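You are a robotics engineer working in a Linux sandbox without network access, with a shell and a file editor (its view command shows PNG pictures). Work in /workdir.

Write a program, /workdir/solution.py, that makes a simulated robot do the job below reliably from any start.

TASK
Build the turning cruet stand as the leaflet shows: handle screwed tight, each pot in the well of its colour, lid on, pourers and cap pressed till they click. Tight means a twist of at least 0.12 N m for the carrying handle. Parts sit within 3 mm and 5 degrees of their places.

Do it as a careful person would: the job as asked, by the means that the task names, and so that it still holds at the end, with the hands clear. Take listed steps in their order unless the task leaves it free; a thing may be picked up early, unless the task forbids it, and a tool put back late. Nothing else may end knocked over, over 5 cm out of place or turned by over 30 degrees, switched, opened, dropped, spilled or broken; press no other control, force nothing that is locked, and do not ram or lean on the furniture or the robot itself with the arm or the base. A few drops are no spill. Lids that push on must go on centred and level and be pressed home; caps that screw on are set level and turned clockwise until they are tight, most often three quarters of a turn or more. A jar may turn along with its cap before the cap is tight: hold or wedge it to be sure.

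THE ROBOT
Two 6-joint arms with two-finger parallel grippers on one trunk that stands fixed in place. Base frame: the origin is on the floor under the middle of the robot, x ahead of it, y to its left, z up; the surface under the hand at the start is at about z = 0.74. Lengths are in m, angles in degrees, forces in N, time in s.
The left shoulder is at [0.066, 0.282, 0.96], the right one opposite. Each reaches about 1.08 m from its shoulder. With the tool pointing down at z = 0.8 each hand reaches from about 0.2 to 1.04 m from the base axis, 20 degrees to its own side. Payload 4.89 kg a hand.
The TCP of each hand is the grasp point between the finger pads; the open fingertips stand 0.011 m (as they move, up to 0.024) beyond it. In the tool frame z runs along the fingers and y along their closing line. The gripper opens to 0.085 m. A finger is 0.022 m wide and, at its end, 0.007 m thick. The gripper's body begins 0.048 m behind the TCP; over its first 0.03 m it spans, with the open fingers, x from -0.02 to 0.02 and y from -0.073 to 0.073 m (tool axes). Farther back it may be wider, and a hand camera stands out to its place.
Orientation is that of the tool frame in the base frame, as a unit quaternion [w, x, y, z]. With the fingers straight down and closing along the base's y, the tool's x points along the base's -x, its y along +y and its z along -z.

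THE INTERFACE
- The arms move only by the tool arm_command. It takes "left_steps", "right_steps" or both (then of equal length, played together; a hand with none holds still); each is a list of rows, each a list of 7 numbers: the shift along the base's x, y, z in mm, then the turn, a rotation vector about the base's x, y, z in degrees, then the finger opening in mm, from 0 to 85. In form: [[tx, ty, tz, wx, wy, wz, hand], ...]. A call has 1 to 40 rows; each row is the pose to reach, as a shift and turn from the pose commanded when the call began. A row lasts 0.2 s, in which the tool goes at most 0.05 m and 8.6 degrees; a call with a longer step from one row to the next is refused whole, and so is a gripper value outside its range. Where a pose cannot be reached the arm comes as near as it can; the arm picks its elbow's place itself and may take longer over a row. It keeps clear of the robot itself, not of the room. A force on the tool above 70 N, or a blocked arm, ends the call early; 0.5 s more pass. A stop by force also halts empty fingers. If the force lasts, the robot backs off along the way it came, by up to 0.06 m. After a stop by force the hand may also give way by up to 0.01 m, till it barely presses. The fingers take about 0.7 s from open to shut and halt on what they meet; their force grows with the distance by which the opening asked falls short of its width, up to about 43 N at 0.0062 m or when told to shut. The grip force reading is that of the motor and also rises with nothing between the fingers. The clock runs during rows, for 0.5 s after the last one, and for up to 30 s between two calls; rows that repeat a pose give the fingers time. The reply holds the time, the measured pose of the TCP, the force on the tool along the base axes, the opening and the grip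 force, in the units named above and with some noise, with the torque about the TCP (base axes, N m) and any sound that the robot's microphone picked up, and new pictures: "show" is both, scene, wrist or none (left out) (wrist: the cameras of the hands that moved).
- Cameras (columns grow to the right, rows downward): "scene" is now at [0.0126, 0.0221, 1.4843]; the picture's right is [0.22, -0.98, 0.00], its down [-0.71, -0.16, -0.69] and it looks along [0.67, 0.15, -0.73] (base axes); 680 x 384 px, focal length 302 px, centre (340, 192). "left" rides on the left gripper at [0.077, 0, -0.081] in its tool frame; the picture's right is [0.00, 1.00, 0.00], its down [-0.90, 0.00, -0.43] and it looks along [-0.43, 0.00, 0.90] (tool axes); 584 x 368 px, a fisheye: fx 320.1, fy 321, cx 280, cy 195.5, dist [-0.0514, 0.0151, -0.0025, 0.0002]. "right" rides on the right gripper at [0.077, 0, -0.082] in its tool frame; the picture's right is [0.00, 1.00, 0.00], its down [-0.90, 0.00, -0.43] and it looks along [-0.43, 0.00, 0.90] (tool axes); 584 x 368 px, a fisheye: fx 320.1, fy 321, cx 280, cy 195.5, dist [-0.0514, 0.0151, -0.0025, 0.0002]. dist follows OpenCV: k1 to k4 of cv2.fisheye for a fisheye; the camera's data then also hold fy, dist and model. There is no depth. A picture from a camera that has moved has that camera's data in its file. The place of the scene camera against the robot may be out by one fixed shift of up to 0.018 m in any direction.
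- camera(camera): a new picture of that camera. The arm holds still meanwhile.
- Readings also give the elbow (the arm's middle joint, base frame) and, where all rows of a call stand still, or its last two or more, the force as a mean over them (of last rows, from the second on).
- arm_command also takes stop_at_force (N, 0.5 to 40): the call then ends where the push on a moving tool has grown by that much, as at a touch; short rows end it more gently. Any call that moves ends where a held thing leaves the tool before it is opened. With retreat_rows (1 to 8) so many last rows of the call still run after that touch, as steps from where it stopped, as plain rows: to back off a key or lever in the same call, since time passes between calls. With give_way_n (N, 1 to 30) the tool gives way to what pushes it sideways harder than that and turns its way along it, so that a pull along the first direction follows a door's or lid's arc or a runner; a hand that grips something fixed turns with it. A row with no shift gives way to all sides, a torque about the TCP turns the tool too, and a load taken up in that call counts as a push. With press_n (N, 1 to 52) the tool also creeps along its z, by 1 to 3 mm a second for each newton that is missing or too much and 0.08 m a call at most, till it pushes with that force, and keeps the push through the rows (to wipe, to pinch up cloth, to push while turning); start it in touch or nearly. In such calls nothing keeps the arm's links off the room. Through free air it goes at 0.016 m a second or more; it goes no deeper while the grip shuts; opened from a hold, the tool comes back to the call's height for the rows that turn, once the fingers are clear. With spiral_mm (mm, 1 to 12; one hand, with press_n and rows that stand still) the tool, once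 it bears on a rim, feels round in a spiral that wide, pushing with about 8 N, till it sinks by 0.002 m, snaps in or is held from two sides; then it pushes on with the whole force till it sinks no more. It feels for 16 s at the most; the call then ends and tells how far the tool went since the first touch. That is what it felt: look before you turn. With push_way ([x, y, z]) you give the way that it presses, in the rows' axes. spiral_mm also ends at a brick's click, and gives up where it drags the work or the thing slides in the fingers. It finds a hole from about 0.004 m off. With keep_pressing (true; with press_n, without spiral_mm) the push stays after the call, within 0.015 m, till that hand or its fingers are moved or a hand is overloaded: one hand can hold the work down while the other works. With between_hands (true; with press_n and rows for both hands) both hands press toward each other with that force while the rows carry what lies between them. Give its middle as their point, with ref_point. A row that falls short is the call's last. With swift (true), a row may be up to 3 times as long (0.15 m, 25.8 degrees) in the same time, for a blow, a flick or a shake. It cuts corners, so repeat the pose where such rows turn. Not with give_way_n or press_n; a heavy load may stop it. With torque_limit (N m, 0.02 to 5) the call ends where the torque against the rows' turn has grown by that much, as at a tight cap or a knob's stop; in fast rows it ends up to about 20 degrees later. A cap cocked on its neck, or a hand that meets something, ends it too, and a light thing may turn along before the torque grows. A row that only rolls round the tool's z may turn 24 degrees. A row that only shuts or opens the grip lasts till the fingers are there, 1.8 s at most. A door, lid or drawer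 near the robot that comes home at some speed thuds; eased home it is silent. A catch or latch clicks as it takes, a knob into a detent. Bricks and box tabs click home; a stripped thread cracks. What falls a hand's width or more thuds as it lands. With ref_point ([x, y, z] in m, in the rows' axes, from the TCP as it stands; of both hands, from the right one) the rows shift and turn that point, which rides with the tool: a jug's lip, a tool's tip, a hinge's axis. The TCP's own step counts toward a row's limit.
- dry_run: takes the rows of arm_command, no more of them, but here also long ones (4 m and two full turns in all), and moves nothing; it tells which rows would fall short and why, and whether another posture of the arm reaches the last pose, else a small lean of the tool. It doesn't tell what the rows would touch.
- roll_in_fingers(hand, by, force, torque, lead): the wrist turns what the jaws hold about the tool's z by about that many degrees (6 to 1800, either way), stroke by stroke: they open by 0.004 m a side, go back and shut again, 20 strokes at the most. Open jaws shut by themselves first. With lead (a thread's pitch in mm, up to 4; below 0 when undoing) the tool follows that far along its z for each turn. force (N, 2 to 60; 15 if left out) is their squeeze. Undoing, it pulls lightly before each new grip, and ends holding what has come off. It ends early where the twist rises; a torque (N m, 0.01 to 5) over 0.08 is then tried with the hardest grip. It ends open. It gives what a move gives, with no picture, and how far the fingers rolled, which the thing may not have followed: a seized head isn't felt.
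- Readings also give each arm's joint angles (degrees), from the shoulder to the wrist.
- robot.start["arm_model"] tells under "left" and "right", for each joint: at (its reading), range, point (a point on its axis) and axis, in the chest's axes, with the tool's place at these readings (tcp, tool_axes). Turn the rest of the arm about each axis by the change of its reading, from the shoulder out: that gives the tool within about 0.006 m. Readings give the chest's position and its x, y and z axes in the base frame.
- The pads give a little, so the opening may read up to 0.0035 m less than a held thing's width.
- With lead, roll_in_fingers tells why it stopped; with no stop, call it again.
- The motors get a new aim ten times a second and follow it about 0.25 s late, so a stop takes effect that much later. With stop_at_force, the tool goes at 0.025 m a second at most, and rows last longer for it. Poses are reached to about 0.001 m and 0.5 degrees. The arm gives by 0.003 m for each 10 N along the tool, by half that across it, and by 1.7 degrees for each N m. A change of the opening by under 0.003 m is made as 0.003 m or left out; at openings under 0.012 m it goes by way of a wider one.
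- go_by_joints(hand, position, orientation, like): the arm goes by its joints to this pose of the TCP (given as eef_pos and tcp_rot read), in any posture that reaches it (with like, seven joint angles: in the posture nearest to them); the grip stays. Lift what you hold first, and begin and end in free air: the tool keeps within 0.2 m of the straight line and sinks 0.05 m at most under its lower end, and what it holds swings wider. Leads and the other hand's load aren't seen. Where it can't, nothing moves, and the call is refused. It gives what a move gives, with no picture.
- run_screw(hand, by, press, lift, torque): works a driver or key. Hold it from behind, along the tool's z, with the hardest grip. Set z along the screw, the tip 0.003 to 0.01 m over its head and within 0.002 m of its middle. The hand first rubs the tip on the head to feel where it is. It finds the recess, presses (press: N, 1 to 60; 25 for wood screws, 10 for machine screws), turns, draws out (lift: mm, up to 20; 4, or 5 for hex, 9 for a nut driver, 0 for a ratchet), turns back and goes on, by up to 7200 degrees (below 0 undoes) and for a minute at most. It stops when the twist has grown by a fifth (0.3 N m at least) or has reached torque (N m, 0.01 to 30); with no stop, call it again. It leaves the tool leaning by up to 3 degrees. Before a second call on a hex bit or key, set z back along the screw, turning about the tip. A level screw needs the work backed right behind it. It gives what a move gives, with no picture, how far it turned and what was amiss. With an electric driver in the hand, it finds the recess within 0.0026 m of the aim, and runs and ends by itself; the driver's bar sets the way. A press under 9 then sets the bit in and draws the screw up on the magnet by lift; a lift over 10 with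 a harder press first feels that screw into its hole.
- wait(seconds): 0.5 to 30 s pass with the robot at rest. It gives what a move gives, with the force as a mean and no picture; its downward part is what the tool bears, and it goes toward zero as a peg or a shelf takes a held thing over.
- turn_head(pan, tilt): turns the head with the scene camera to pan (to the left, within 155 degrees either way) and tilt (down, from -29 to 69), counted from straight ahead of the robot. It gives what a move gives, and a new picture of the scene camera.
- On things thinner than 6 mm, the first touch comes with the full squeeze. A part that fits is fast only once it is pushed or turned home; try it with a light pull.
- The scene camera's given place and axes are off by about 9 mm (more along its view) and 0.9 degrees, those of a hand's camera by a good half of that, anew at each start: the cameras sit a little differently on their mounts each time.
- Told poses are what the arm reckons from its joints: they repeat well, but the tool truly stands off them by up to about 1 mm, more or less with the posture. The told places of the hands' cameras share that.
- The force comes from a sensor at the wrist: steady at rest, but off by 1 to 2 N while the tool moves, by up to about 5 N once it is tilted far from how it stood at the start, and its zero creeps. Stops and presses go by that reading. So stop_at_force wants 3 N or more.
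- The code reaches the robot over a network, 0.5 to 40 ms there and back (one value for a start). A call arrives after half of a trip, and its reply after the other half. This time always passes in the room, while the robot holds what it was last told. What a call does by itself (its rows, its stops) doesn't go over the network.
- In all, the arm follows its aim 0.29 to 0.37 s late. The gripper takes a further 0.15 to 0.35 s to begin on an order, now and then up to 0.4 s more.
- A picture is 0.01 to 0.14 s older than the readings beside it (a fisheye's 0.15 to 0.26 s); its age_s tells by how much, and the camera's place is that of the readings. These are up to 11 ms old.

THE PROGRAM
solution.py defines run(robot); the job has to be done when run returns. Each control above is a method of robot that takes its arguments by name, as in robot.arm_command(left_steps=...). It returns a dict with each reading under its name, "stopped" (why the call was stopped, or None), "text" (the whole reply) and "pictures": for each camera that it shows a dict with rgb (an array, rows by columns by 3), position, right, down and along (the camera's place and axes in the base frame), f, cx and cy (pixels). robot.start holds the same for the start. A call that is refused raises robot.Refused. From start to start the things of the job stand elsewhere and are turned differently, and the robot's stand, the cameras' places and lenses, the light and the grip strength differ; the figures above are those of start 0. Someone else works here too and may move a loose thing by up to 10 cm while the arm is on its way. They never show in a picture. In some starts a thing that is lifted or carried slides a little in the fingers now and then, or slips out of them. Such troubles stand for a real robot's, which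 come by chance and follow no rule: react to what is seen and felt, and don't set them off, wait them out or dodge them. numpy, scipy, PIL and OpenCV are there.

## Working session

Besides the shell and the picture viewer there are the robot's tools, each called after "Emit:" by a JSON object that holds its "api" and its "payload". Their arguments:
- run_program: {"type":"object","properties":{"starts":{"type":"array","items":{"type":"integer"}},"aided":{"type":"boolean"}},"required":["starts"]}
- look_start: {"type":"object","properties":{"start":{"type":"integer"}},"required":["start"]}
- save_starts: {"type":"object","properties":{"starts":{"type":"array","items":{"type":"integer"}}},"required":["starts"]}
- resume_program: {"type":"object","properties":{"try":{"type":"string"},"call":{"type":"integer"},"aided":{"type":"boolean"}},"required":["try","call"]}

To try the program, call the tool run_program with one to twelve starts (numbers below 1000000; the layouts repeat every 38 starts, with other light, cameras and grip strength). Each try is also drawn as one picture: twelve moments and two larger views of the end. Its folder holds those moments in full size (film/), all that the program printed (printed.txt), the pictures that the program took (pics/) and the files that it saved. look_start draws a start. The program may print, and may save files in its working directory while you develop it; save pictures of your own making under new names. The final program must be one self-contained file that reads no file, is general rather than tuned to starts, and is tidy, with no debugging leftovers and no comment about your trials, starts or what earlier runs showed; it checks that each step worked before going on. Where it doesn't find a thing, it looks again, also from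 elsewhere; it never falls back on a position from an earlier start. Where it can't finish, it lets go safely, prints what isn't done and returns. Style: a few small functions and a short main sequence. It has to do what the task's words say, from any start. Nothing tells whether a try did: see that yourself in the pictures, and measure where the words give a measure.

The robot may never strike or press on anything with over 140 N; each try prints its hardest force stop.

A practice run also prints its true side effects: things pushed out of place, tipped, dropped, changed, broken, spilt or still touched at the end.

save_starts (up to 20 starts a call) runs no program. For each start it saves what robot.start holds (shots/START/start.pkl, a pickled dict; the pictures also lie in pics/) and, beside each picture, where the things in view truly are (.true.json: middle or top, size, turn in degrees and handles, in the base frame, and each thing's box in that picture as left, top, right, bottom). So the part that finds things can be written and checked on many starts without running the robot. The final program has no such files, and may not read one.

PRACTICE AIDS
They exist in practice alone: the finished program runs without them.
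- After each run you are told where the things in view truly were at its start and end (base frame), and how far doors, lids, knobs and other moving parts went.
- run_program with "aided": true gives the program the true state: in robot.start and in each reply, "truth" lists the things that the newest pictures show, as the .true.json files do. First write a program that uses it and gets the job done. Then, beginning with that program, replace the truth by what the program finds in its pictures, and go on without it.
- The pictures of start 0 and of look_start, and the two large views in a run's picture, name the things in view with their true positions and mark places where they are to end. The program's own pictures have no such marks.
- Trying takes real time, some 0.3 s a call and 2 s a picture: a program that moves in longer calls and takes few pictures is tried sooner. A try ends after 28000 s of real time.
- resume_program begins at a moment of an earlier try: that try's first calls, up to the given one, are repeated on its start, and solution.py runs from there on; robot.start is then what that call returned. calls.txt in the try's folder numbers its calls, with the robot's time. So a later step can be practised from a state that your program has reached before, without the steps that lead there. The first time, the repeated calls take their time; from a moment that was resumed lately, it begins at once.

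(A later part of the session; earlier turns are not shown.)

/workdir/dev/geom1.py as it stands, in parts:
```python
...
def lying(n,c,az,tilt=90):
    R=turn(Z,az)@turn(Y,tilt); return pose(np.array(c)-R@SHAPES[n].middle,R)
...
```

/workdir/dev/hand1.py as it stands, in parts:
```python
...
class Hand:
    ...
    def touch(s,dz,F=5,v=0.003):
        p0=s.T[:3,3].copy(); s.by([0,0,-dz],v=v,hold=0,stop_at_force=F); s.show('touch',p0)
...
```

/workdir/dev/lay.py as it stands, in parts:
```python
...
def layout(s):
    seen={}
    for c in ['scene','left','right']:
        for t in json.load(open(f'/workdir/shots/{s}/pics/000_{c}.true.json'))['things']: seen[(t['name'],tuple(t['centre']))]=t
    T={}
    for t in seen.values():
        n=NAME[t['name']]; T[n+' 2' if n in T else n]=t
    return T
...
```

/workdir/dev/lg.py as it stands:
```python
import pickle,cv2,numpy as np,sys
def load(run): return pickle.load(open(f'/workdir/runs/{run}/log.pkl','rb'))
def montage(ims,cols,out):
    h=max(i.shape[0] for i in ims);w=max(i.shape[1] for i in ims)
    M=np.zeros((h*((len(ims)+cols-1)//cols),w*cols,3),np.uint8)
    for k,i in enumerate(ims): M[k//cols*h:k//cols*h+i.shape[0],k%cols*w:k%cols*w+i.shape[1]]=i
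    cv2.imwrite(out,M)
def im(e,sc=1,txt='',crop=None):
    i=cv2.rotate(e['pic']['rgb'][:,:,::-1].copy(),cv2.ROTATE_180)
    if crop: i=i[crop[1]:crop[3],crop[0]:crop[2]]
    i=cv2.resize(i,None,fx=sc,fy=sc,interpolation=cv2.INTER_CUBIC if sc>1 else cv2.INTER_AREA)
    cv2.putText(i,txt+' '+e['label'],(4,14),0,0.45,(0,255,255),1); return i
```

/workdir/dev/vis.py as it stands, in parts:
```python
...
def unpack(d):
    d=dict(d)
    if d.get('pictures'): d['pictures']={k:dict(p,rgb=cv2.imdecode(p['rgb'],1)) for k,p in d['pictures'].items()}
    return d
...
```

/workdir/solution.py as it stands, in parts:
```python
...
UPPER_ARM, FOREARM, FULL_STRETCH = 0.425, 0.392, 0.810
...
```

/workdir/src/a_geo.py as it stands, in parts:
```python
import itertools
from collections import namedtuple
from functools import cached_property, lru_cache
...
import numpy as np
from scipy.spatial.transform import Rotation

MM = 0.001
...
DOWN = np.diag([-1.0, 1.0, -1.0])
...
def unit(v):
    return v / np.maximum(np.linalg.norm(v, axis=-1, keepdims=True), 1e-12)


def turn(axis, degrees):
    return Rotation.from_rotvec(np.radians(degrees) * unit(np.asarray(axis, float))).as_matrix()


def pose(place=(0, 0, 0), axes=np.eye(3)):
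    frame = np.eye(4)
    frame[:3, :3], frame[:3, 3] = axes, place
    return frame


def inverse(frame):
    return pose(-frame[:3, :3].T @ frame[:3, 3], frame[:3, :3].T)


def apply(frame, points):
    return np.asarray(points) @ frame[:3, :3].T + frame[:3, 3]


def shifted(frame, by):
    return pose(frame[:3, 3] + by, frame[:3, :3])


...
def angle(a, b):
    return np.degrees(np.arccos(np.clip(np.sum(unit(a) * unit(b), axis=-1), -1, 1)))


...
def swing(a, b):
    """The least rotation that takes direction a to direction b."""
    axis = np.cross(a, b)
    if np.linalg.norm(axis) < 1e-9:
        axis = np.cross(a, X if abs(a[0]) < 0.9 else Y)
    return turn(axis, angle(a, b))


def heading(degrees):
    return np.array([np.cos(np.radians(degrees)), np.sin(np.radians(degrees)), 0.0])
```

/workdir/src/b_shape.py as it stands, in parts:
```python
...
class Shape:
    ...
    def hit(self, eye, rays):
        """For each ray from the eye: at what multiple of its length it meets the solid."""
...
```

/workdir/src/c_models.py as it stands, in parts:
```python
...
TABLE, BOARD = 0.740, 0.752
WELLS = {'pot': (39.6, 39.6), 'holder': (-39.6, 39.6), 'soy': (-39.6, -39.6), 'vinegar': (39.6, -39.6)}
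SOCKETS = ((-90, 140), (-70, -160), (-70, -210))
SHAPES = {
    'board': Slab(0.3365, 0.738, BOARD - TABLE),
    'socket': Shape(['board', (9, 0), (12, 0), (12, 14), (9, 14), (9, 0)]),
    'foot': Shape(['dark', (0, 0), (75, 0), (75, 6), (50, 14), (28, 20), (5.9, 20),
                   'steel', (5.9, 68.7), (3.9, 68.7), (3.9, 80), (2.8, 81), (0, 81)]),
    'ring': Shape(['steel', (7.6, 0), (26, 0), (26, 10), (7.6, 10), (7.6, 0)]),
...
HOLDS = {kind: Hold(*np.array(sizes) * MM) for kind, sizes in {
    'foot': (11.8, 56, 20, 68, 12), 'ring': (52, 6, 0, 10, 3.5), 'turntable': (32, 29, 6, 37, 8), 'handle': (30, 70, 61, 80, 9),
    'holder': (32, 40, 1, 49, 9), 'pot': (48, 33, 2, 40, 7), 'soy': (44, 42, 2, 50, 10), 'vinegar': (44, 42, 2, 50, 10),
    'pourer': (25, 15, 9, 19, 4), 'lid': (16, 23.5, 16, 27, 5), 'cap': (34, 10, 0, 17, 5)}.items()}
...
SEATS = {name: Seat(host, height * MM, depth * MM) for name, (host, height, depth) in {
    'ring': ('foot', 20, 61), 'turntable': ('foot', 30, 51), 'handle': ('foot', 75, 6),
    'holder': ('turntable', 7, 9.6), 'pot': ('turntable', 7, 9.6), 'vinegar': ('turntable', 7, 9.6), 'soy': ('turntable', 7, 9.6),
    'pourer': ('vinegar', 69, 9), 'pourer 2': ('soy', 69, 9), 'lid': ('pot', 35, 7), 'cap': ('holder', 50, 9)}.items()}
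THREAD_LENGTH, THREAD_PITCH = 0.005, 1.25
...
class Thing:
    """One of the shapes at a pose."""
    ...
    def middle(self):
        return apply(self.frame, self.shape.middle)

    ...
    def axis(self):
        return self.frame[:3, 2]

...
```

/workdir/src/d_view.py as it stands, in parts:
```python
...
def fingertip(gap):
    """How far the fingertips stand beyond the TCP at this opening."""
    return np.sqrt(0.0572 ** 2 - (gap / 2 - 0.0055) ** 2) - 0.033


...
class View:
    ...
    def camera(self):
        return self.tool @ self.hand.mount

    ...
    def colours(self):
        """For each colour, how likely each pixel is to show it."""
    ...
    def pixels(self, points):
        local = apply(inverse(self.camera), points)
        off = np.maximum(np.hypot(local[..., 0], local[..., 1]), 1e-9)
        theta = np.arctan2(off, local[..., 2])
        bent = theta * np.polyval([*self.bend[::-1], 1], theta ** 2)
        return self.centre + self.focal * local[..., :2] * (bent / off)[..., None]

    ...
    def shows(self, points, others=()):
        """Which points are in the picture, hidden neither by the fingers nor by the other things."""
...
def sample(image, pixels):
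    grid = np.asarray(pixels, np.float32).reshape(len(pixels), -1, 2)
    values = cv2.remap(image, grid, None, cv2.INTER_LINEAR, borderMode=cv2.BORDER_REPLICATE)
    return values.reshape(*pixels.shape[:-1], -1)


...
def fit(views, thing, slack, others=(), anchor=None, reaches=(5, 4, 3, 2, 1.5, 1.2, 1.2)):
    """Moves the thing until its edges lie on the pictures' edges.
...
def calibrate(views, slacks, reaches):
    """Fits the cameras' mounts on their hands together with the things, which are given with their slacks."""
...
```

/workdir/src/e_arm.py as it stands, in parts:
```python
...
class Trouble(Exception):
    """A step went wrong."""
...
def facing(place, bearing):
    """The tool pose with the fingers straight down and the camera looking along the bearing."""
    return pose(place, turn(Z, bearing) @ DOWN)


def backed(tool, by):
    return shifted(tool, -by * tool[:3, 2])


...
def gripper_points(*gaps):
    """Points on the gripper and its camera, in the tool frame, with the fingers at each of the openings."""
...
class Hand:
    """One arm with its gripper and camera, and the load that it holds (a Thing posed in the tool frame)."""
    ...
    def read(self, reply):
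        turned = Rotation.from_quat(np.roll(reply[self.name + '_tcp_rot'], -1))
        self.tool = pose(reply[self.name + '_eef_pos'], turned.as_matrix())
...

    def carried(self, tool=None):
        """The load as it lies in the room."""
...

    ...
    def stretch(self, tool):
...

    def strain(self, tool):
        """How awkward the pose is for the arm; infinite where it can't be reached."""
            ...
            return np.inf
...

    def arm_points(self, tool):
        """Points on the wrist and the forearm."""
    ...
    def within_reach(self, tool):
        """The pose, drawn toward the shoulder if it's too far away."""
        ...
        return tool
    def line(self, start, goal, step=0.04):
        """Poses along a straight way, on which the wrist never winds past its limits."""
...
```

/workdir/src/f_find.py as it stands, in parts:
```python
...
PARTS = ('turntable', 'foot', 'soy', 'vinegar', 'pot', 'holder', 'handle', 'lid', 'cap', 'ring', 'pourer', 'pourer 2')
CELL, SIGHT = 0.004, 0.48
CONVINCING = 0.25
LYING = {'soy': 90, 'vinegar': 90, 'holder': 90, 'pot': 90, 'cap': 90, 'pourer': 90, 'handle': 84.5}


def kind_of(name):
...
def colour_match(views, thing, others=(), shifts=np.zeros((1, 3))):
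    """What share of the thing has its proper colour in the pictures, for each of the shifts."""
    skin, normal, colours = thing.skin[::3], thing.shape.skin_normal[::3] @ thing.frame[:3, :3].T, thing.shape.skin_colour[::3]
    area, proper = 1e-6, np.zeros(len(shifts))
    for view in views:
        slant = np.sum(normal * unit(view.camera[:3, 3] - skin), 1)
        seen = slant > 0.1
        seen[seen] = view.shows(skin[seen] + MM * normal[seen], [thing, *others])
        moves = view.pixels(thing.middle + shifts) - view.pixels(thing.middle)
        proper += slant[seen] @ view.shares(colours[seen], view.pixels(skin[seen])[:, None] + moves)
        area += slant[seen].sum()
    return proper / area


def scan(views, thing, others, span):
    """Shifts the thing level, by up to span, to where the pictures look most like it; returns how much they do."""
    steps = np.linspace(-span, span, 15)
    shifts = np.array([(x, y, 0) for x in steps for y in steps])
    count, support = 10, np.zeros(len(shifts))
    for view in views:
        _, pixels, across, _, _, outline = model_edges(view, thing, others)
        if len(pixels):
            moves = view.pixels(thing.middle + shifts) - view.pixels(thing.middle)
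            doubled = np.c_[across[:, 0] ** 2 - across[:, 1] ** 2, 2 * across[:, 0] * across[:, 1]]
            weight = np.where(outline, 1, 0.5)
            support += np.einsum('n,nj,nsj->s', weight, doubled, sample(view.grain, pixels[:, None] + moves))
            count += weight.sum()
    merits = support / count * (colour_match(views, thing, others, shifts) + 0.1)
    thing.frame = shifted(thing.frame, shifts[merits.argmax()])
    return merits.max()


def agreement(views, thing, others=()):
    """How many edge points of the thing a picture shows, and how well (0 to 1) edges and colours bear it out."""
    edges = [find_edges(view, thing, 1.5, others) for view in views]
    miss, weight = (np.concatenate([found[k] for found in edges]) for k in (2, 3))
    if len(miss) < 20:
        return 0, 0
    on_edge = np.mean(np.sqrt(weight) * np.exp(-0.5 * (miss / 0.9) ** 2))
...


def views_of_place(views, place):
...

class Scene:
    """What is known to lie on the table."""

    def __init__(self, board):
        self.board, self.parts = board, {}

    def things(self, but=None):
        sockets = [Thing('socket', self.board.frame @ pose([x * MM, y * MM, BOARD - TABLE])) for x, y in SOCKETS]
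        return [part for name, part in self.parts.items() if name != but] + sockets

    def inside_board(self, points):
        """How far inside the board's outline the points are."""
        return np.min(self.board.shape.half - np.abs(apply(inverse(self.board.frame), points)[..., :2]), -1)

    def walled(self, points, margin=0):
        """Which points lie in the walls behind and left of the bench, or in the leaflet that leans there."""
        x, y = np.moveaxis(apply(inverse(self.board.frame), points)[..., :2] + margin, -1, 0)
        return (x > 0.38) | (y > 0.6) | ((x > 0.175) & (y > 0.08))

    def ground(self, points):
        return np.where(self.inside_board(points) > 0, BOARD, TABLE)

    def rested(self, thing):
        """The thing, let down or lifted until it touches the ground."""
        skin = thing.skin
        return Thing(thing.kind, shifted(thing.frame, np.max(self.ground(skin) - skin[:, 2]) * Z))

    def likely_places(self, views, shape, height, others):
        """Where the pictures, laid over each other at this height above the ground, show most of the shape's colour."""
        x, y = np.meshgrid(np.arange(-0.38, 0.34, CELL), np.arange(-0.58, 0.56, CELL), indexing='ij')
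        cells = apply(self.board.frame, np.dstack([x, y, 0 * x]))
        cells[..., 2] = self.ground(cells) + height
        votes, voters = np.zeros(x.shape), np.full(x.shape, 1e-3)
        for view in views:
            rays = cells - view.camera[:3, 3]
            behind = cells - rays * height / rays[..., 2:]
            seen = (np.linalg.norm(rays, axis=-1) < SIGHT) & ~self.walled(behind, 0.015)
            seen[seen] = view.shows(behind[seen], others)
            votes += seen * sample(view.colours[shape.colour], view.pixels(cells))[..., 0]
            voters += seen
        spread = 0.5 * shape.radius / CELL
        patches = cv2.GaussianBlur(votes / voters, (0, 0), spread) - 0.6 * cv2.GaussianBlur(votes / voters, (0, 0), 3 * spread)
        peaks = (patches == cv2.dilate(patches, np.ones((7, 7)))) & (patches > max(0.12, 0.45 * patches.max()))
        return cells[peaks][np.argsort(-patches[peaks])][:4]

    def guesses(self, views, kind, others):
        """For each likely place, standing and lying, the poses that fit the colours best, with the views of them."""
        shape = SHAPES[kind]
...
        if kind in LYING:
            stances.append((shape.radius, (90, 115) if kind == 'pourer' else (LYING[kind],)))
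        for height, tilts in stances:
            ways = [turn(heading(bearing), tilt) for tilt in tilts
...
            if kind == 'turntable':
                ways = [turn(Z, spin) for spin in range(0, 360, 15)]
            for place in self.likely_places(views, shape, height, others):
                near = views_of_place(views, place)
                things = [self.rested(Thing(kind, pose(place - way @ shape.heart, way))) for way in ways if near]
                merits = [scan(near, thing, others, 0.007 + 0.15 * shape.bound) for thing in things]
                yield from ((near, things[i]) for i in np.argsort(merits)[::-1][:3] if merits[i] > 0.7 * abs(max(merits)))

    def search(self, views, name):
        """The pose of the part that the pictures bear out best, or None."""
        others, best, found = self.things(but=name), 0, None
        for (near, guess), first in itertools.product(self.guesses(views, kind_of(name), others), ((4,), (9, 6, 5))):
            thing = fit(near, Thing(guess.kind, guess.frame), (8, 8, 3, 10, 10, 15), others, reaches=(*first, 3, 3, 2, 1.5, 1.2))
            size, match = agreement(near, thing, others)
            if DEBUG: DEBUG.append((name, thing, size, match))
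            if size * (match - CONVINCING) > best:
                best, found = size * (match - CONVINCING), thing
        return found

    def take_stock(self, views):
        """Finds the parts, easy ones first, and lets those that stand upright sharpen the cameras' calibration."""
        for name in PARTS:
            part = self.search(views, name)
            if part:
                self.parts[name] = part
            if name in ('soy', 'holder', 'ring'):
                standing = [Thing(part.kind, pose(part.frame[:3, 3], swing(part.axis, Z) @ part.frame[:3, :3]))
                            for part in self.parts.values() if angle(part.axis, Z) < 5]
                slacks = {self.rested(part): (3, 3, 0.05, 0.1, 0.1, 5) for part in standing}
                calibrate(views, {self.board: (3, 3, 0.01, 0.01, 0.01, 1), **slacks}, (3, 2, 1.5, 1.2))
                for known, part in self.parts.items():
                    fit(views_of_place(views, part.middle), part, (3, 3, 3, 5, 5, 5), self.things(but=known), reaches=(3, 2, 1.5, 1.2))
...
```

```bash
cd /workdir && python - <<'E'
s=open('src/f_find.py').read()
s=s.replace("\nLYING = {'soy': 90, 'vinegar': 90, 'holder': 90, 'pot': 90, 'cap': 90, 'pourer': 90, 'handle': 84.5}","")
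s=s.replace('''    """What share of the thing has its proper colour in the pictures, for each of the shifts."""''','''    """How much of the thing a picture shows, and for each of the shifts, what share of that has its proper colour."""''')
s=s.replace("    return proper / area\n","    return area / len(views), proper / area\n")
s=s.replace("(colour_match(views, thing, others, shifts) + 0.1)","(colour_match(views, thing, others, shifts)[1] + 0.1)")
s=s.replace('''    """How many edge points of the thing a picture shows, and how well (0 to 1) edges and colours bear it out."""''','''    """How much of the thing a picture shows, and how well (0 to 1) edges and colours bear it out."""''')
s=s.replace('''    on_edge = np.mean(np.sqrt(weight) * np.exp(-0.5 * (miss / 0.9) ** 2))
    return len(miss) / len(views), on_edge * colour_match(views, thing, others)[0]''','''    area, share = colour_match(views, thing, others)
    return area, share[0] * np.mean(np.sqrt(weight) * np.exp(-0.5 * (miss / 0.9) ** 2))''')
a=s.index("class Scene:")
s=s[:a]+'''class Scene:
    """What is known to lie on the bench, and which parts are on the stand already."""

    def __init__(self, hands, board):
        self.hands, self.board, self.parts, self.mounted, self.cloth = hands, board, {}, [], np.zeros((0, 3))

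    def things(self, *but):
        sockets = [Thing('socket', self.board.frame @ pose([x * MM, y * MM, BOARD - TABLE])) for x, y in SOCKETS]
        return [part for name, part in self.parts.items() if name not in but] + sockets

    def in_sight(self, *but):
        """All that can hide something from a camera."""
        return self.things(*but) + [hand.carried() for hand in self.hands if hand.load]

    def inside_board(self, points):
        """How far inside the board's outline the points are."""
        return np.min(self.board.shape.half - np.abs(apply(inverse(self.board.frame), points)[..., :2]), -1)

    def ground(self, points):
        return np.where(self.inside_board(points) > 0, BOARD, TABLE)

    def backdrop(self, points, margin=0):
        """How high the walls behind and left of the bench, and the leaflet that leans there, stand at the points."""
        x, y = np.moveaxis(apply(inverse(self.board.frame), points)[..., :2] + margin, -1, 0)
        leaflet = ((x > 0.175) & (y > 0.08)) * np.minimum(TABLE + 0.02 + 1.6 * (x - 0.175), TABLE + 0.28)
        return np.where((x > 0.375) | (y > 0.595), 2.0, leaflet)

    def rested(self, thing, lift=0):
        """The thing, let down or lifted until it touches the ground."""
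        skin = thing.skin
        return Thing(thing.kind, shifted(thing.frame, (np.max(self.ground(skin) - skin[:, 2]) + lift) * Z))

    def seat(self, name):
        """Where the middle of the part's underside belongs."""
        host, height, _ = SEATS[name]
        screwed_in = THREAD_LENGTH * (name == 'handle' and name in self.mounted)
        return apply(self.parts[host].frame, [*np.multiply(WELLS.get(name, (0, 0)), MM), height - screwed_in])

    def restack(self):
        """Lets all parts of the stand follow the turntable or, before that is on, the foot."""
        if 'turntable' in self.mounted:
            self.parts['foot'].frame = shifted(self.parts['turntable'].frame, -SEATS['turntable'].height * Z)
        for name in self.mounted:
            if name != 'turntable':
                self.parts[name] = Thing(kind_of(name), pose(self.seat(name)))

    def votes(self, views, colour, height, others):
        """A grid at this height above the ground, and how much of the colour the pictures show at its cells."""
        x, y = np.meshgrid(np.arange(-0.42, 0.36, CELL), np.arange(-0.6, 0.58, CELL), indexing='ij')
        cells = apply(self.board.frame, np.dstack([x, y, 0 * x]))
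        cells[..., 2] = self.ground(cells) + height
        votes, voters = np.zeros(x.shape), np.full(x.shape, 1e-3)
        for view in views:
            rays = cells - view.camera[:3, 3]
            behind = cells - rays * height / rays[..., 2:]
            seen = np.linalg.norm(rays, axis=-1) < SIGHT
            seen[seen] = view.shows(behind[seen], others) & (self.backdrop(behind[seen], 0.015) == 0)
            if seen.any():
                votes[seen] += sample(view.colours[colour], view.pixels(cells[seen]))[:, 0]
            voters += seen
        return cells, votes / voters

    def likely_places(self, views, shape, height, others):
        cells, votes = self.votes(views, shape.colour, height, others)
        spread = 0.5 * shape.radius / CELL
        patches = cv2.GaussianBlur(votes, (0, 0), spread) - 0.6 * cv2.GaussianBlur(votes, (0, 0), 3 * spread)
        peaks = (patches == cv2.dilate(patches, np.ones((7, 7)))) & (patches > max(0.12, 0.45 * patches.max()))
        return cells[peaks][np.argsort(-patches[peaks])][:4]

    def guesses(self, views, kind, others, lift):
        """For each likely place, standing and lying, the poses that look most like the pictures, with the views of them."""
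        shape = SHAPES[kind]
        stances = [(shape.heart[2], {'foot': (0,), 'turntable': (0,), 'ring': (0, 25)}.get(kind, (0, 25, 180)))]
        if kind in LYING:
            stances.append((shape.radius, (90, 115) if kind == 'pourer' else (LYING[kind],)))
        for height, tilts in stances:
            ways = [turn(heading(bearing), tilt) for tilt in tilts
                    for bearing in range(0, 360, {0: 360, 180: 360, 25: 90}.get(tilt, 20))]
            if kind == 'turntable':
                ways = [turn(Z, spin) for spin in range(0, 360, 15)]
            for place in self.likely_places(views, shape, height + lift, others):
                near = views_of_place(views, place)
                things = [self.rested(Thing(kind, pose(place - way @ shape.heart, way)), lift) for way in ways if near]
                merits = [scan(near, thing, others, 0.007 + 0.15 * shape.bound) for thing in things]
                yield from ((near, things[i]) for i in np.argsort(merits)[::-1][:3] if merits[i] > 0.7 * abs(max(merits)))

    def settle(self, views, thing, others, lift=0):
        """The thing, set exactly on end or on its side where it is nearly so and the ground is level."""
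        tilt = min((0, LYING.get(thing.kind, 0), 180), key=lambda natural: abs(natural - thing.tilt))
        if abs(tilt - thing.tilt) > 6 or tilt not in (0, 180) and np.ptp(self.ground(thing.skin)) > 0:
            return thing
        axes = turn(np.cross(Z, thing.axis) + 1e-9 * X, tilt - thing.tilt) @ thing.frame[:3, :3]
        level = self.rested(Thing(thing.kind, pose(thing.middle - axes @ thing.shape.middle, axes)), lift)
        if abs((level.middle - thing.middle)[2]) > 0.004:
            return thing
        return fit(views, level, ON_THE_LEVEL, others, reaches=(2, 1.5, 1.2))

    def search(self, views, name):
        """Looks for the part all over the pictures; tells whether it was found."""
        on_stand = self.mounted if name in ('foot', *self.mounted) else ()
        others, lift = self.in_sight(name, *on_stand, *['foot'] * bool(on_stand)), SEATS[name].height if name in self.mounted else 0
        best, found = 0, None
        for (near, guess), first in itertools.product(self.guesses(views, kind_of(name), others, lift), ((4,), (9, 6, 5))):
            thing = fit(near, Thing(guess.kind, guess.frame), (8, 8, 3, 10, 10, 15), others, reaches=(*first, 3, 3, 2, 1.5, 1.2))
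            size, match = agreement(near, thing, others)
            if size * (match - CONVINCING) > best:
                best, found = size * (match - CONVINCING), (near, thing)
        if found:
            self.parts[name] = self.settle(*found, others, lift)
        return bool(found)

    def track(self, views, name):
        """Sharpens the pose of a part that should lie about where it did; tells whether the pictures bear that out."""
        part, others = self.parts[name], self.in_sight(name)
        tries = [Thing(part.kind, part.frame @ pose(axes=turn(Z, spin))) for spin in ((0, -7, 7) if name == 'turntable' else (0,))]
        merits = [scan(views, thing, others, 0.005) for thing in tries]
        thing = fit(views, tries[np.argmax(merits)], ON_THE_LEVEL, others, reaches=(4, 3, 2, 1.5, 1.2, 1.2))
        if agreement(views, thing, others)[1] < CONVINCING:
            return False
        self.parts[name] = thing
        return True

    def track_stand(self, views):
        base = 'turntable' if 'turntable' in self.mounted else 'foot'
        found = self.track(views, base) or self.search(views, base)
        self.restack()
        return found

    def take_stock(self, views):
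        """Finds the parts, easy ones first, and lets those that stand upright sharpen the cameras' calibration."""
        for name in PARTS:
            self.search(views, name)
            if name in ('soy', 'holder', 'ring'):
                slacks = {part: (3, 3, 0.05, 0.1, 0.1, 5) for part in self.parts.values() if part.tilt < 1}
                calibrate(views, {self.board: (3, 3, 0.01, 0.01, 0.01, 1), **slacks}, (3, 2, 1.5, 1.2))
                for known, part in self.parts.items():
                    near, others = views_of_place(views, part.middle), self.things(known)
                    self.parts[known] = self.settle(near, fit(near, part, (3, 3, 3, 5, 5, 5), others, reaches=(3, 2, 1.5, 1.2)), others)
        cells, votes = self.votes(views, 'cloth', 0.015, self.things())
        self.cloth = cells[cv2.GaussianBlur(votes, (0, 0), 1) > 0.55]
'''
s=s.replace("CONVINCING = 0.25","CONVINCING = 0.25\nON_THE_LEVEL = (5, 5, 0.1, 0.1, 0.1, 10)")
open('src/f_find.py','w').write(s)
s=open('src/d_view.py').read()
s=s.replace('''    grid = np.asarray(pixels, np.float32).reshape(len(pixels), -1, 2)
    values = cv2.remap(image, grid, None, cv2.INTER_LINEAR, borderMode=cv2.BORDER_REPLICATE)
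    return values.reshape(*pixels.shape[:-1], -1)''','''    count = pixels.size // 2
    grid = np.resize(np.float32(pixels), (count // 256 + 1, 256, 2))
    values = cv2.remap(image, grid, None, cv2.INTER_LINEAR, borderMode=cv2.BORDER_REPLICATE)
    return values.reshape(grid.size // 2, -1)[:count].reshape(*pixels.shape[:-1], image[0, 0].size)''')
open('src/d_view.py','w').write(s)
s=open('src/f_find.py').read()
s=s.replace("""            if seen.any():
                votes[seen] +=""","""            votes[seen] +=""")
s=s.replace("""        if len(pixels):
            moves = view.pixels(thing.middle + shifts) - view.pixels(thing.middle)
            doubled = np.c_[across[:, 0] ** 2 - across[:, 1] ** 2, 2 * across[:, 0] * across[:, 1]]
            weight = np.where(outline, 1, 0.5)
            support += np.einsum('n,nj,nsj->s', weight, doubled, sample(view.grain, pixels[:, None] + moves))
            count += weight.sum()
""","""        moves = view.pixels(thing.middle + shifts) - view.pixels(thing.middle)
        doubled = np.c_[across[:, 0] ** 2 - across[:, 1] ** 2, 2 * across[:, 0] * across[:, 1]]
        weight = np.where(outline, 1, 0.5)
        support += np.einsum('n,nj,nsj->s', weight, doubled, sample(view.grain, pixels[:, None] + moves))
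        count += weight.sum()
""")
open('src/f_find.py','w').write(s)
s=open('src/a_geo.py').read()
s=s.replace("import itertools\n","import heapq\nimport itertools\n").replace("from scipy.spatial.transform","from scipy.spatial import cKDTree\nfrom scipy.spatial.transform")
open('src/a_geo.py','w').write(s)
E
cat > src/g_plan.py <<'E'


# ---------------------------------------------------------------- planning grasps and ways

FINE = 0.002
FLOOR_PLAN = np.dstack(np.meshgrid(np.arange(0.1, 1.3, FINE), np.arange(-0.9, 1, FINE), [0], indexing='ij'))
MARGINS, CRAMP = (0, 1, 2, 4, 7, 11), (np.inf, 60, 30, 15, 6, 2, 0)
APPROACH = 0.045
Grasp = namedtuple('Grasp', 'hand tool opening tilt')


class Room:
    """How high things stand on and round the bench, in maps where they are widened by each of the MARGINS (in cells)."""

    def __init__(self, scene, *but):
        self.hands = scene.hands
        heights = np.float32(np.maximum(scene.ground(FLOOR_PLAN), scene.backdrop(FLOOR_PLAN)))
        heights[self.cells(scene.cloth)] = TABLE + 0.025
        for thing in scene.things(*but):
            (x0, x1), (y0, y1) = self.cells(thing.middle + np.outer([-1, 1], [thing.shape.bound] * 3))
            eye = thing.middle + 10 * Z + 1e-4
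            rays = FLOOR_PLAN[x0:x1, y0:y1].reshape(-1, 3) + thing.middle[2] * Z - eye
            tops = eye[2] + rays[:, 2] * thing.shape.hit(apply(inverse(thing.frame), eye), rays @ thing.frame[:3, :3])
            heights[x0:x1, y0:y1] = np.maximum(heights[x0:x1, y0:y1], tops.reshape(x1 - x0, y1 - y0))
        self.maps = np.dstack([cv2.dilate(heights, cv2.getStructuringElement(cv2.MORPH_ELLIPSE, (2 * m + 1,) * 2)) for m in MARGINS])

    @staticmethod
    def cells(points):
        return tuple(np.clip(np.rint((points - FLOOR_PLAN[0, 0])[:, :2] / FINE).astype(int), 0, np.array(FLOOR_PLAN.shape[:2]) - 1).T)

    def cramp(self, hand, tool, points, headroom=0.001):
        """A cost that grows as the arm, or the points that ride on the tool, come near anything; infinite if they touch."""
        points = np.r_[apply(tool, points), hand.arm_points(tool)]
        parked = next(other.home[:3, 3] for other in self.hands if other is not hand)
        if np.any((np.hypot(*(points - parked)[:, :2].T) < 0.11) & (points[:, 2] > parked[2] - 0.04)):
            return np.inf
        return CRAMP[np.all(points[:, 2:] - headroom > self.maps[self.cells(points)], 0).sum()]


def cheapest(options, surcharge):
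    """Yields (cost, option) pairs in the order of their whole costs; surcharges are worked out only as needed."""
    heap = [(cost, i, False, option) for i, (cost, option) in enumerate(options) if cost < np.inf]
    heapq.heapify(heap)
    while heap:
        cost, i, whole, option = heapq.heappop(heap)
        if whole:
            yield cost, option
        elif (extra := surcharge(option)) < np.inf:
            heapq.heappush(heap, (cost + extra, i, True, option))


def slant_cost(slant):
    return 0.12 * slant + 0.6 * max(slant - 40, 0) if slant < 68 else np.inf


def pose_cost(hand, tool):
    cost = slant_cost(np.degrees(np.arccos(np.clip(-tool[2, 2], -1, 1))))
    return cost + hand.strain(tool) + hand.strain(backed(tool, APPROACH)) if cost < np.inf else cost


def approach_cost(room, hand, tool, *gaps):
    """The cramp at the pose and on the straight way to it."""
    costs = (room.cramp(hand, backed(tool, back), gripper_points(*gaps[:1 if back else 2])) for back in (0, 0.02, APPROACH))
    first = next(costs)
    return max(first, *costs) if first < np.inf else first


def aligned(axes, load, place, axis=Z):
    """The tool pose, with about these axes, that brings the load's underside to the place and its axis along this one."""
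    axes = swing(axes @ load.axis, axis) @ axes
    return pose(place - axes @ load.frame[:3, 3], axes)


def lean_of(load):
    """The angle between the tool and the axis of the part that it holds."""
    return np.degrees(np.arctan2(load.axis[0], -load.axis[2]))


@lru_cache
def grips(kind):
    """The ways to hold a part, as (cost, lean, pose of the tool in the part's frame)."""
    hold, found = HOLDS[kind], []
    tip, wall = fingertip(hold.width), np.outer(np.linspace(hold.low, hold.high, 40), Z)
    for lean, depth in itertools.product(range(-170, 181, 10), (1, 0.55, 0)):
        axes = turn(Y, lean) @ DOWN
        tool = pose(hold.height * Z + (depth * hold.bite - tip) * axes[:, 2], axes)
        x, _, z = apply(inverse(tool), wall).T
        contact = np.mean((np.abs(x) < 0.01) & (z < tip - MM)) * (hold.high - hold.low)
        x, y, z = apply(inverse(tool), SHAPES[kind].skin).T
        in_the_way = (np.abs(x) < 0.012) & ((z < -0.045) | (np.abs(y) > hold.width / 2 + MM) & (z < tip + MM))
        if contact > 0.004 and not in_the_way.any():
            found.append((12 * (1 - depth) + 2000 * max(0.009 - contact, 0), lean, tool))
    return found


def fitters(scene, place=None):
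    """The hands that reach all of the stand, or would if it stood at this place."""
    place = scene.parts['foot'].middle if place is None else place
    return [hand for hand in scene.hands
            if hand.stretch(facing([*(place[:2] + 0.06 * unit((place - hand.shoulder)[:2])), 0.93], 0)) < FULL_STRETCH - 0.01]


def free_spots(scene, name, near, lying):
    """Places well apart from each other where the part can be put down and taken up again, as (cost, place)."""
    shape = SHAPES[kind_of(name)]
    size = shape.bound if lying else shape.radius
    spots = apply(scene.board.frame, list(itertools.product(np.arange(-0.32, 0.16, 0.02), np.arange(-0.34, 0.35, 0.02), [0])))
    inside = scene.inside_board(spots)
    spots[:, 2] = scene.ground(spots)
    clutter = np.concatenate([thing.skin for thing in scene.things(name)] + [scene.cloth])
    free = cKDTree(clutter[:, :2]).query(spots[:, :2])[0] - size
    costs = 400 * np.maximum(0.07 - free, 0) + 20 * np.linalg.norm(spots - near, axis=1) + 15 * (inside < 0)
    usable = (free > 0.015) & (np.abs(inside) > size + 0.012) & (scene.backdrop(spots, size + 0.06) == 0) & (spots[:, 0] > 0.42)
    if name != 'foot':
        usable &= np.linalg.norm((spots - scene.parts['foot'].middle)[:, :2], axis=1) > 0.17
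    found = []
    for i in sorted(np.flatnonzero(usable), key=lambda i: costs[i]):
        if len(found) < 16 and all(np.linalg.norm(spots[i] - place) > 0.05 for _, place in found):
            takers = fitters(scene, spots[i]) if name == 'foot' else fitters(scene)
            reach = min((hand.stretch(facing(spots[i] + 0.12 * Z, 0)) for hand in takers), default=np.inf)
            if reach < 0.785:
                found.append((costs[i] + 200 * lying * max(reach - 0.66, 0), spots[i]))
    return found


def placings(scene, room, hand, load, tilt, spots):
    """Yields ways to put the load down at this tilt, best first, as (cost, (tool pose, place and axis of the load))."""
    lean, width = lean_of(load), HOLDS[load.kind].width
    tilt, options = -np.copysign(tilt, lean), []
    for bearing in range(0, 360, 30):
        axes = turn(Z, bearing) @ turn(Y, tilt)
        corner = -(load.shape.skin @ axes[2]).min() * Z - axes @ load.shape.middle * [1, 1, 0]
        tool = aligned(axes @ turn(Y, lean) @ DOWN, load, corner, axes[:, 2])
        for cost, spot in spots:
            faces_stand = max(unit(scene.parts['foot'].middle - spot) @ axes[:, 2], 0) * bool(tilt)
            options.append((cost + 15 * faces_stand + pose_cost(hand, shifted(tool, spot)), (shifted(tool, spot), spot + corner, axes[:, 2])))
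    return cheapest(options, lambda option: approach_cost(room, hand, option[0], width + 0.016, width))


def grasps(scene, name, to_seat):
    """Yields grasps, best first: ones that bring the part straight to its seat (their tilt is None) if that's wanted,
    else ones with which it can be put down at a better place, standing or lying."""
    part, room, options, best_placing = scene.parts[name], Room(scene, name), [], {}
    width, tilts = HOLDS[part.kind].width, (0, LYING[part.kind]) if part.kind in LYING else (0,)
    spots = {tilt: free_spots(scene, name, part.middle, bool(tilt)) for tilt in tilts}
    upended = turn(Z, np.degrees(np.arctan2(part.axis[1], part.axis[0]))) @ turn(Y, part.tilt)
    spins, direct = [pose(part.frame[:3, 3], upended @ turn(Z, spin)) for spin in range(0, 360, 15)], fitters(scene) * to_seat
    for (grip_cost, lean, grip), frame, hand in itertools.product(grips(part.kind), spins, scene.hands):
        tool = frame @ grip
        cost = grip_cost + pose_cost(hand, tool) + 50 * abs(tool[2, 1]) * bool(lean) + 12 * max(-tool[2, 0], 0)
        aims = [(tilt, slant_cost(abs(abs(lean) - tilt)) + (70 if tilt else 30)) for tilt in tilts]
        aims += [(None, 0)] * (lean == 0 and hand in direct)
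        options += [(cost + aim_cost + extra, (Grasp(hand, tool, width + spare, tilt), Thing(part.kind, inverse(grip))))
                    for tilt, aim_cost in aims for spare, extra in ((0.016, 0), (0.008, 12)) if cost < np.inf]

    def surcharge(option):
        (hand, tool, opening, tilt), load = option
        cost, key = approach_cost(room, hand, tool, opening, width), (hand, tilt, load.frame.tobytes())
        if tilt is None or cost == np.inf:
            return cost
        if key not in best_placing:
            best_placing[key] = next(placings(scene, room, hand, load, tilt, spots[tilt]), [np.inf])[0]
        return cost + best_placing[key] - slant_cost(abs(abs(lean_of(load)) - tilt))

    return (grasp for _, (grasp, _) in cheapest(options, surcharge))


def seatings(scene, hand, name):
    """Yields tool poses that hold the load on its seat, best first; on the turntable, the camera rides outside."""
    room, place, width = Room(scene, SEATS[name].host), scene.seat(name), HOLDS[hand.load.kind].width
    inward, options = (scene.parts['foot'].middle - place) * [1, 1, 0], []
    for bearing in range(0, 360, 15):
        tool = aligned(turn(Z, bearing) @ DOWN, hand.load, place)
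        askew = angle(heading(bearing), inward) * (np.linalg.norm(inward) > 0.02)
        options.append((pose_cost(hand, tool) + 0.3 * askew, tool))
    return (tool for _, tool in cheapest(options, lambda tool: approach_cost(room, hand, tool, width + 0.012, width)))


def way_over(scene, hand, goal):
    """The stops of a way that goes up, across no higher than it must, and down to the goal."""
    room, points = Room(scene), gripper_points(round(hand.gap, 3), round(hand.gap if hand.load else hand.opening, 3))
    points = np.r_[points, hand.load.skin[::3]] if hand.load else points
    detour = facing(scene.board.middle - 0.1 * X, 0)
    for allowed, via in ((15, []), (15, [detour]), (60, [])):
        for level in np.arange(max(hand.aim[2, 3], goal[2, 3]), 1.25, 0.015):
            stops = [hand.within_reach(shifted(tool, (level - tool[2, 3]) * Z)) for tool in (hand.aim, *via, goal)]
            tools = itertools.chain(stops, *(hand.line(a, b, 0.015) for a, b in zip(stops, stops[1:])))
            if all(room.cramp(hand, tool, points, 0.018) < allowed for tool in tools):
                return [*stops, goal]
    raise Trouble(f'there is no free way for the {hand.name} hand')
E
cat > dev/plan1.py <<'E'
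from vis import *
from lay import layout
import time
class FakeRobot:
    start=unpack(load('014_start0')[0][2])
def scene_of(s,rng):
    T=layout(s); H=[Hand(FakeRobot,n) for n in('left','right')]
    for h in H: h.aim=h.tool=h.home
    S=Scene(H,Thing('board',pose([*T['board']['centre'][:2],TABLE])))
    for n in PARTS:
        if n not in T: continue
        t=T[n]; k=kind_of(n); c=np.array(t['centre']); b=rng.uniform(0,360)
        if 5<t['tilt']<50:
            d=(c-S.board.middle)[:2]/S.board.shape.half; b=(0 if d[0]>0 else 180) if abs(d[0])>abs(d[1]) else 90*np.sign(d[1])
        A=turn(Z,b)@turn(Y,t['tilt']); S.parts[n]=Thing(k,pose(c-A@SHAPES[k].middle,A))
        if t['tilt']>50 or t['tilt']==0: S.parts[n]=S.rested(S.parts[n])
    S.cloth=apply(S.board.frame,list(itertools.product(np.arange(-.13,.1,.004),np.arange(-.59,-.425,.004),[.015])))
    return S
if __name__=='__main__':
  for s in map(int,sys.argv[1:]):
    rng=np.random.default_rng(s); S=scene_of(s,rng); o=[]; t0=time.time()
    for n in ['foot',*SEATS]:
        if n not in S.parts: continue
        if n=='foot' and S.parts[n].tilt<2 and fitters(S): continue
        txt=''
        for step in range(5):
            g=next(grasps(S,n,n!='foot'),None)
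            if g is None: txt+=' NOGRASP'; break
            h=g.hand; h.load=Thing(kind_of(n),inverse(g.tool)@S.parts[n].frame); near=S.parts.pop(n).middle if n!='foot' else S.parts[n].middle
            room=Room(S,n); cr=approach_cost(room,h,g.tool,g.opening,HOLDS[kind_of(n)].width)
            if g.tilt is not None or cr>6: txt+=f" {h.name[0].upper()}{angle(g.tool[:3,2],-Z):.0f}/{lean_of(h.load):.0f}"+(f'c{cr}' if cr>6 else '')+{None:'',0:'^'}.get(g.tilt,'_')
            if g.tilt is None:
                t=next(seatings(S,h,n),None)
                if t is None: txt+=' NOSEAT'; S.parts[n]=Thing(kind_of(n),pose(S.seat(n)))
                else: S.parts[n]=h.carried(t)
                S.mounted.append(n); S.restack(); h.load=None; break
            c,(t,_,_)=next(placings(S,room,h,h.load,g.tilt,free_spots(S,n,near,bool(g.tilt)))); S.parts[n]=h.carried(t); h.load=None
            if S.inside_board(S.parts[n].middle)<0: txt+='T'
            if n=='foot': break
        else: txt+=' LOOP'
        if txt: o.append(n+txt)
    print(s,f'{time.time()-t0:.0f}s',' | '.join(o),flush=True)
E
cd dev; export OMP_NUM_THREADS=1; (python plan1.py 0 1 2 > /tmp/o1 2>&1 & python plan1.py 3 4 16 > /tmp/o2 2>&1; wait); cat /tmp/o1 /tmp/o2
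```

```text
0 15s handle R44/-40^ | vinegar L10/-100_ L40/-50^ | soy R0/0^ | pourer R0/90_ L50/-40^ | pourer 2 R40/-50c15^
1 14s handle L44/-40^ | holder L30/60^ | vinegar L20/-110_ L30/-60^ | pourer R40/-50^ | pourer 2 R40/50^
2 16s handle L37/-50^ | pourer R40/50^ | pourer 2 L0/-90c15_ L0/-90_ L0/-90_ L0/-90_ L0/-90_ LOOP | lid NOGRASP
3 25s handle L24/60^ | vinegar R40/50^ | pourer L40/-50^ | pourer 2 R40/50c15^ | cap L30/150_ L0/90_ L0/90_ L0/90_ L0/90_ LOOP
4 14s handle L44/-40^ | soy L20/-110_ L30/-60^ | pourer R40/-50^ | pourer 2 L10/100_ R40/-50^
16 18s foot L2/-10^ | handle L4/-80_ L34/-50^ | soy R0/0^ | pourer R24/-100c15_ L40/-50^ | pourer 2 R25/70c60_ R40/50^
```

```bash
cd /workdir && python - <<'E'
s=open('src/g_plan.py').read()
s=s.replace('''    for lean, depth in itertools.product(range(-170, 181, 10), (1, 0.55, 0)):
        axes = turn(Y, lean) @ DOWN
        tool = pose(hold.height * Z + (depth * hold.bite - tip) * axes[:, 2], axes)
''','''    for lean, depth, aside in itertools.product(range(-170, 181, 10), (1, 0.55, 0), (0, -0.005, 0.005)):
        axes = turn(Y, lean) @ DOWN
        tool = pose(hold.height * Z + axes @ [aside, 0, depth * hold.bite - tip], axes)
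''')
s=s.replace('''        if contact > 0.004 and not in_the_way.any():
            found.append((12 * (1 - depth) + 2000 * max(0.009 - contact, 0), lean, tool))''','''        if contact > 0.004 and not in_the_way.any() and (lean or not aside):
            found.append((12 * (1 - depth) + 8 * bool(aside) + 2000 * max(0.009 - contact, 0), lean, tool))''')
s=s.replace('''def slant_cost(slant):
    return 0.12 * slant + 0.6 * max(slant - 40, 0) if slant < 68 else np.inf


def pose_cost(hand, tool):
    cost = slant_cost(np.degrees(np.arccos(np.clip(-tool[2, 2], -1, 1))))
    return cost + hand.strain(tool) + hand.strain(backed(tool, APPROACH)) if cost < np.inf else cost


def approach_cost(room, hand, tool, *gaps):
    """The cramp at the pose and on the straight way to it."""
    costs = (room.cramp(hand, backed(tool, back), gripper_points(*gaps[:1 if back else 2])) for back in (0, 0.02, APPROACH))
    first = next(costs)
    return max(first, *costs) if first < np.inf else first
''','''def slant_cost(slant):
    """The cost of a tool that slants so many degrees from the plumb line."""
    return 0.12 * slant + 0.6 * max(slant - 40, 0) if slant < 68 else np.inf


def approach_cost(room, hand, tool, opening, width):
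    """The strain and the cramp at the pose, where the fingers shut or open, and on the straight way to it."""
    cost = hand.strain(tool)
    if cost < np.inf:
        cramp = room.cramp(hand, tool, gripper_points(opening, width))
        if cramp < np.inf:
            cramp = max(cramp, *(room.cramp(hand, backed(tool, by), gripper_points(opening)) for by in (0.02, APPROACH)))
        cost += cramp + hand.strain(backed(tool, APPROACH))
    return cost
''')
s=s.replace("options.append((cost + 15 * faces_stand + pose_cost(hand, shifted(tool, spot)), (shifted(tool, spot), spot + corner, axes[:, 2])))",
"options.append((cost + 15 * faces_stand, (shifted(tool, spot), spot + corner, axes[:, 2])))")
s=s.replace('''        cost = grip_cost + pose_cost(hand, tool) + 50 * abs(tool[2, 1]) * bool(lean) + 12 * max(-tool[2, 0], 0)
        aims = [(tilt, slant_cost(abs(abs(lean) - tilt)) + (70 if tilt else 30)) for tilt in tilts]
        aims += [(None, 0)] * (lean == 0 and hand in direct)
        options += [(cost + aim_cost + extra, (Grasp(hand, tool, width + spare, tilt), Thing(part.kind, inverse(grip))))
                    for tilt, aim_cost in aims for spare, extra in ((0.016, 0), (0.008, 12)) if cost < np.inf]
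''','''        slant, crooked, camera_below = np.degrees(np.arccos(np.clip(-tool[2, 2], -1, 1))), abs(tool[2, 1]), max(-tool[2, 0], 0)
        if slant < 68 and crooked < 0.6:
            cost = grip_cost + slant_cost(slant) + 50 * crooked + 12 * camera_below
            aims = [(tilt, slant_cost(abs(abs(lean) - tilt)) + (130 if tilt else 40)) for tilt in tilts]
            aims += [(None, 0)] * (lean == 0 and hand in direct)
            options += [(cost + aim_cost + extra, (Grasp(hand, tool, width + spare, tilt), grip))
                        for tilt, aim_cost in aims for spare, extra in ((0.016, 0), (0.008, 12))]
''')
s=s.replace('''        (hand, tool, opening, tilt), load = option
        cost, key = approach_cost(room, hand, tool, opening, width), (hand, tilt, load.frame.tobytes())
        if tilt is None or cost == np.inf:
            return cost
        if key not in best_placing:
            best_placing[key] = next(placings(scene, room, hand, load, tilt, spots[tilt]), [np.inf])[0]
        return cost + best_placing[key] - slant_cost(abs(abs(lean_of(load)) - tilt))
''','''        (hand, tool, opening, tilt), grip = option
        cost, key = approach_cost(room, hand, tool, opening, width), (hand, tilt, grip.tobytes())
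        if tilt is None or cost == np.inf:
            return cost
        if key not in best_placing:
            best_placing[key] = next(placings(scene, room, hand, Thing(part.kind, inverse(grip)), tilt, spots[tilt]), [np.inf])[0]
        return cost + best_placing[key]
''')
s=s.replace("options.append((pose_cost(hand, tool) + 0.3 * askew, tool))","options.append((0.3 * askew, tool))")
open('src/g_plan.py','w').write(s)
s=open('dev/plan1.py').read()
s=s.replace("cr=approach_cost(room,h,g.tool,g.opening,HOLDS[kind_of(n)].width)","cr=room.cramp(h,g.tool,gripper_points(g.opening,HOLDS[kind_of(n)].width))")
open('dev/plan1.py','w').write(s)
E
cd dev; export OMP_NUM_THREADS=1; (python plan1.py $(seq 0 18) > /tmp/o1 2>&1 & python plan1.py $(seq 19 37) > /tmp/o2 2>&1; wait); cat /tmp/o1 /tmp/o2 | sed 's/pourer 2/p2/; s/pourer/p1/; s/handle/hd/; s/vinegar/vin/; s/holder/hol/; s/ | /|/g'
```

```text
0 19s hd R44/-40^|vin L10/-100_ L40/-50^|soy R0/0^|p1 L42/-50c15^|p2 R40/-50c15^
1 19s hd L44/-40^|hol L30/60^|vin L20/-110_ L30/-60^|p1 R40/-50^|p2 R40/50^
2 22s hd L37/-50^|p1 R40/50^|p2 L0/-90c15_ L0/-90_ L0/-90_ L0/-90_ L0/-90_ LOOP|lid R21/-50^
3 29s hd L24/60^|vin R40/50^|p1 L40/-50^|p2 L50/-40^|cap R50/-130_ L0/-90_ R42/-50^
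4 21s hd L44/-40^|soy L20/-110_ L30/-60^|p1 R40/-50^|p2 L40/-50^
5 24s hd L34/-50^|pot R5/-30^|p1 R40/-50^|p2 R40/-50^
6 27s ring R10/-10^T|pot R0/0^|vin L20/20^|p1 L0/-90_ L0/-90_ L0/-90_ L0/-90_ L0/-90_ LOOP|p2 R10/-100_ L40/-50^|lid R0/0^|cap R0/0^
7 17s hd L44/-40c15^|hol R0/0^|pot L10/-10^|soy R40/-50^|p1 R40/-50^|p2 R40/-50^
8 19s hd R23/-50^|hol NOGRASP|pot R13/-10^|p1 R50/-40^|p2 R40/-50^|cap NOSEAT
9 18s hd L28/-60^|hol R33/-60^|p1 R40/50^|p2 R42/-50c30^|cap R5/-40^
10 23s hd L34/-50^|soy R33/-60^|p1 R40/-50^|p2 L0/-90_ L0/-90_ L0/-90_ L0/-90_ L0/-90_ LOOP|lid R0/0^|cap R50/-130_ L50/-40^
11 19s hd L28/-60^|pot R3/-30^|vin R20/-20^|soy R0/0^|p1 R40/-50^|p2 NOGRASP|cap L0/0c30
12 21s hd L44/-40^|pot R1/20^|vin R20/-110_ L30/-60^|soy R20/-110_ L30/-60^|p1 L10/-100_ L0/-90_ L0/-90_ L0/-90_ L0/-90_ LOOP|p2 R42/130c15_ L30/60^|lid R0/0^
13 16s foot L0/0^|hd L44/-40^|vin R40/-50^|p1 L42/-50^|p2 R40/-50c15^
14 18s hd L44/-40^|pot R0/0^|p1 R50/-40^|p2 R33/60^
15 24s foot L0/0^|turntable NOGRASP|hd L33/-40^|hol NOSEAT|pot R5/-20^|soy NOSEAT|p1 L40/-50^|p2 NOGRASP|lid NOSEAT|cap NOSEAT
16 28s foot L2/-10^|hd L28/-60c15^|soy R0/0^|p1 R29/-90c15_ L40/-50^|p2 R25/70c60_ R40/50^
17 23s hd R44/-40^|p1 L30/60c15^|p2 R40/50^|cap L50/-130_ R50/-40^
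18 24s hd L44/-40^|vin L18/-100_ L30/-60^|p1 L15/90_ L40/-50^|p2 L40/-50^
19 16s vin L10/-100_ L30/-60^|p1 R50/-40^|p2 L10/100_ L40/50^
20 20s hd L43/-40^|hol R30/-60^|vin R40/50^|p1 R50/-40^|p2 L30/60^
21 24s hd L44/-40^|hol R20/-110_ R50/-40^|pot R0/0^|vin R0/0^|soy L50/-40^|p1 R40/-50^|p2 R40/-50^
22 18s hd L44/-40^|vin L10/-10^|soy R0/0^|p1 L40/-50^|p2 L0/-90_ L40/-50^|lid R10/-10^
23 13s hd L34/-50^|pot R0/0^|p1 L0/-90_ L40/-50^|p2 R42/-50^
24 16s hd L44/-40^|p1 R40/-50^|p2 L10/100_ L40/50^|cap L0/0c30
25 13s hd L46/-40^|vin R40/-50^|p1 R40/-50^|p2 R42/-50^|lid R0/0^
26 20s hd L34/-50c15^|p1 R30/60^|p2 R40/-50^
27 15s hd L44/-40^|hol R40/-50^|vin R40/-50^|p1 R40/-50^
28 19s hd L45/-50^|hol NOGRASP|pot L21/-40^|soy R10/-10^|p1 L40/-50^|p2 R40/-50c15^|cap NOSEAT
29 21s hd L44/-40^|pot R0/0^|vin L42/-50^|soy R0/0^|p1 R40/-50c15^|p2 L40/-50^|lid R12/-20^
30 14s hd L34/-50^|p1 R0/-90_ L42/-50^|p2 L42/-50c15^
31 21s hd L28/-60^|hol R20/-110_ R40/-50^|pot R3/-30^|soy L10/-10^|p1 R40/-50^|p2 R0/-90_ R40/-50^
32 22s hd L44/-40^|hol R0/0^|pot R0/0^|vin R20/-20^|soy R0/0^|p1 R10/-100_ L40/-50^|p2 R15/90_ L40/50^|lid R0/0^
33 21s hd L44/-40^|p1 R15/-90c15_ R50/-40^|p2 R10/-80_ R0/-90_ R0/-90_ R0/-90_ R0/-90_ LOOP
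34 26s p1 L10/-100_ L0/-90_ L0/-90_ L0/-90_ L0/-90_ LOOP|p2 R50/-40^|cap R40/140_ R40/50^
35 18s hd R32/-40^|pot R9/-40^|soy R0/0^|p1 NOGRASP|p2 R40/-50^|lid R10/-20^
36 15s hd L28/60^|p1 L50/-40^|p2 R50/-40^|lid R7/-20^
37 22s foot L0/0^T|hd L44/-40^|pot R2/-30^|p1 R40/-50^|p2 R40/-50^|lid R8/-20^
```

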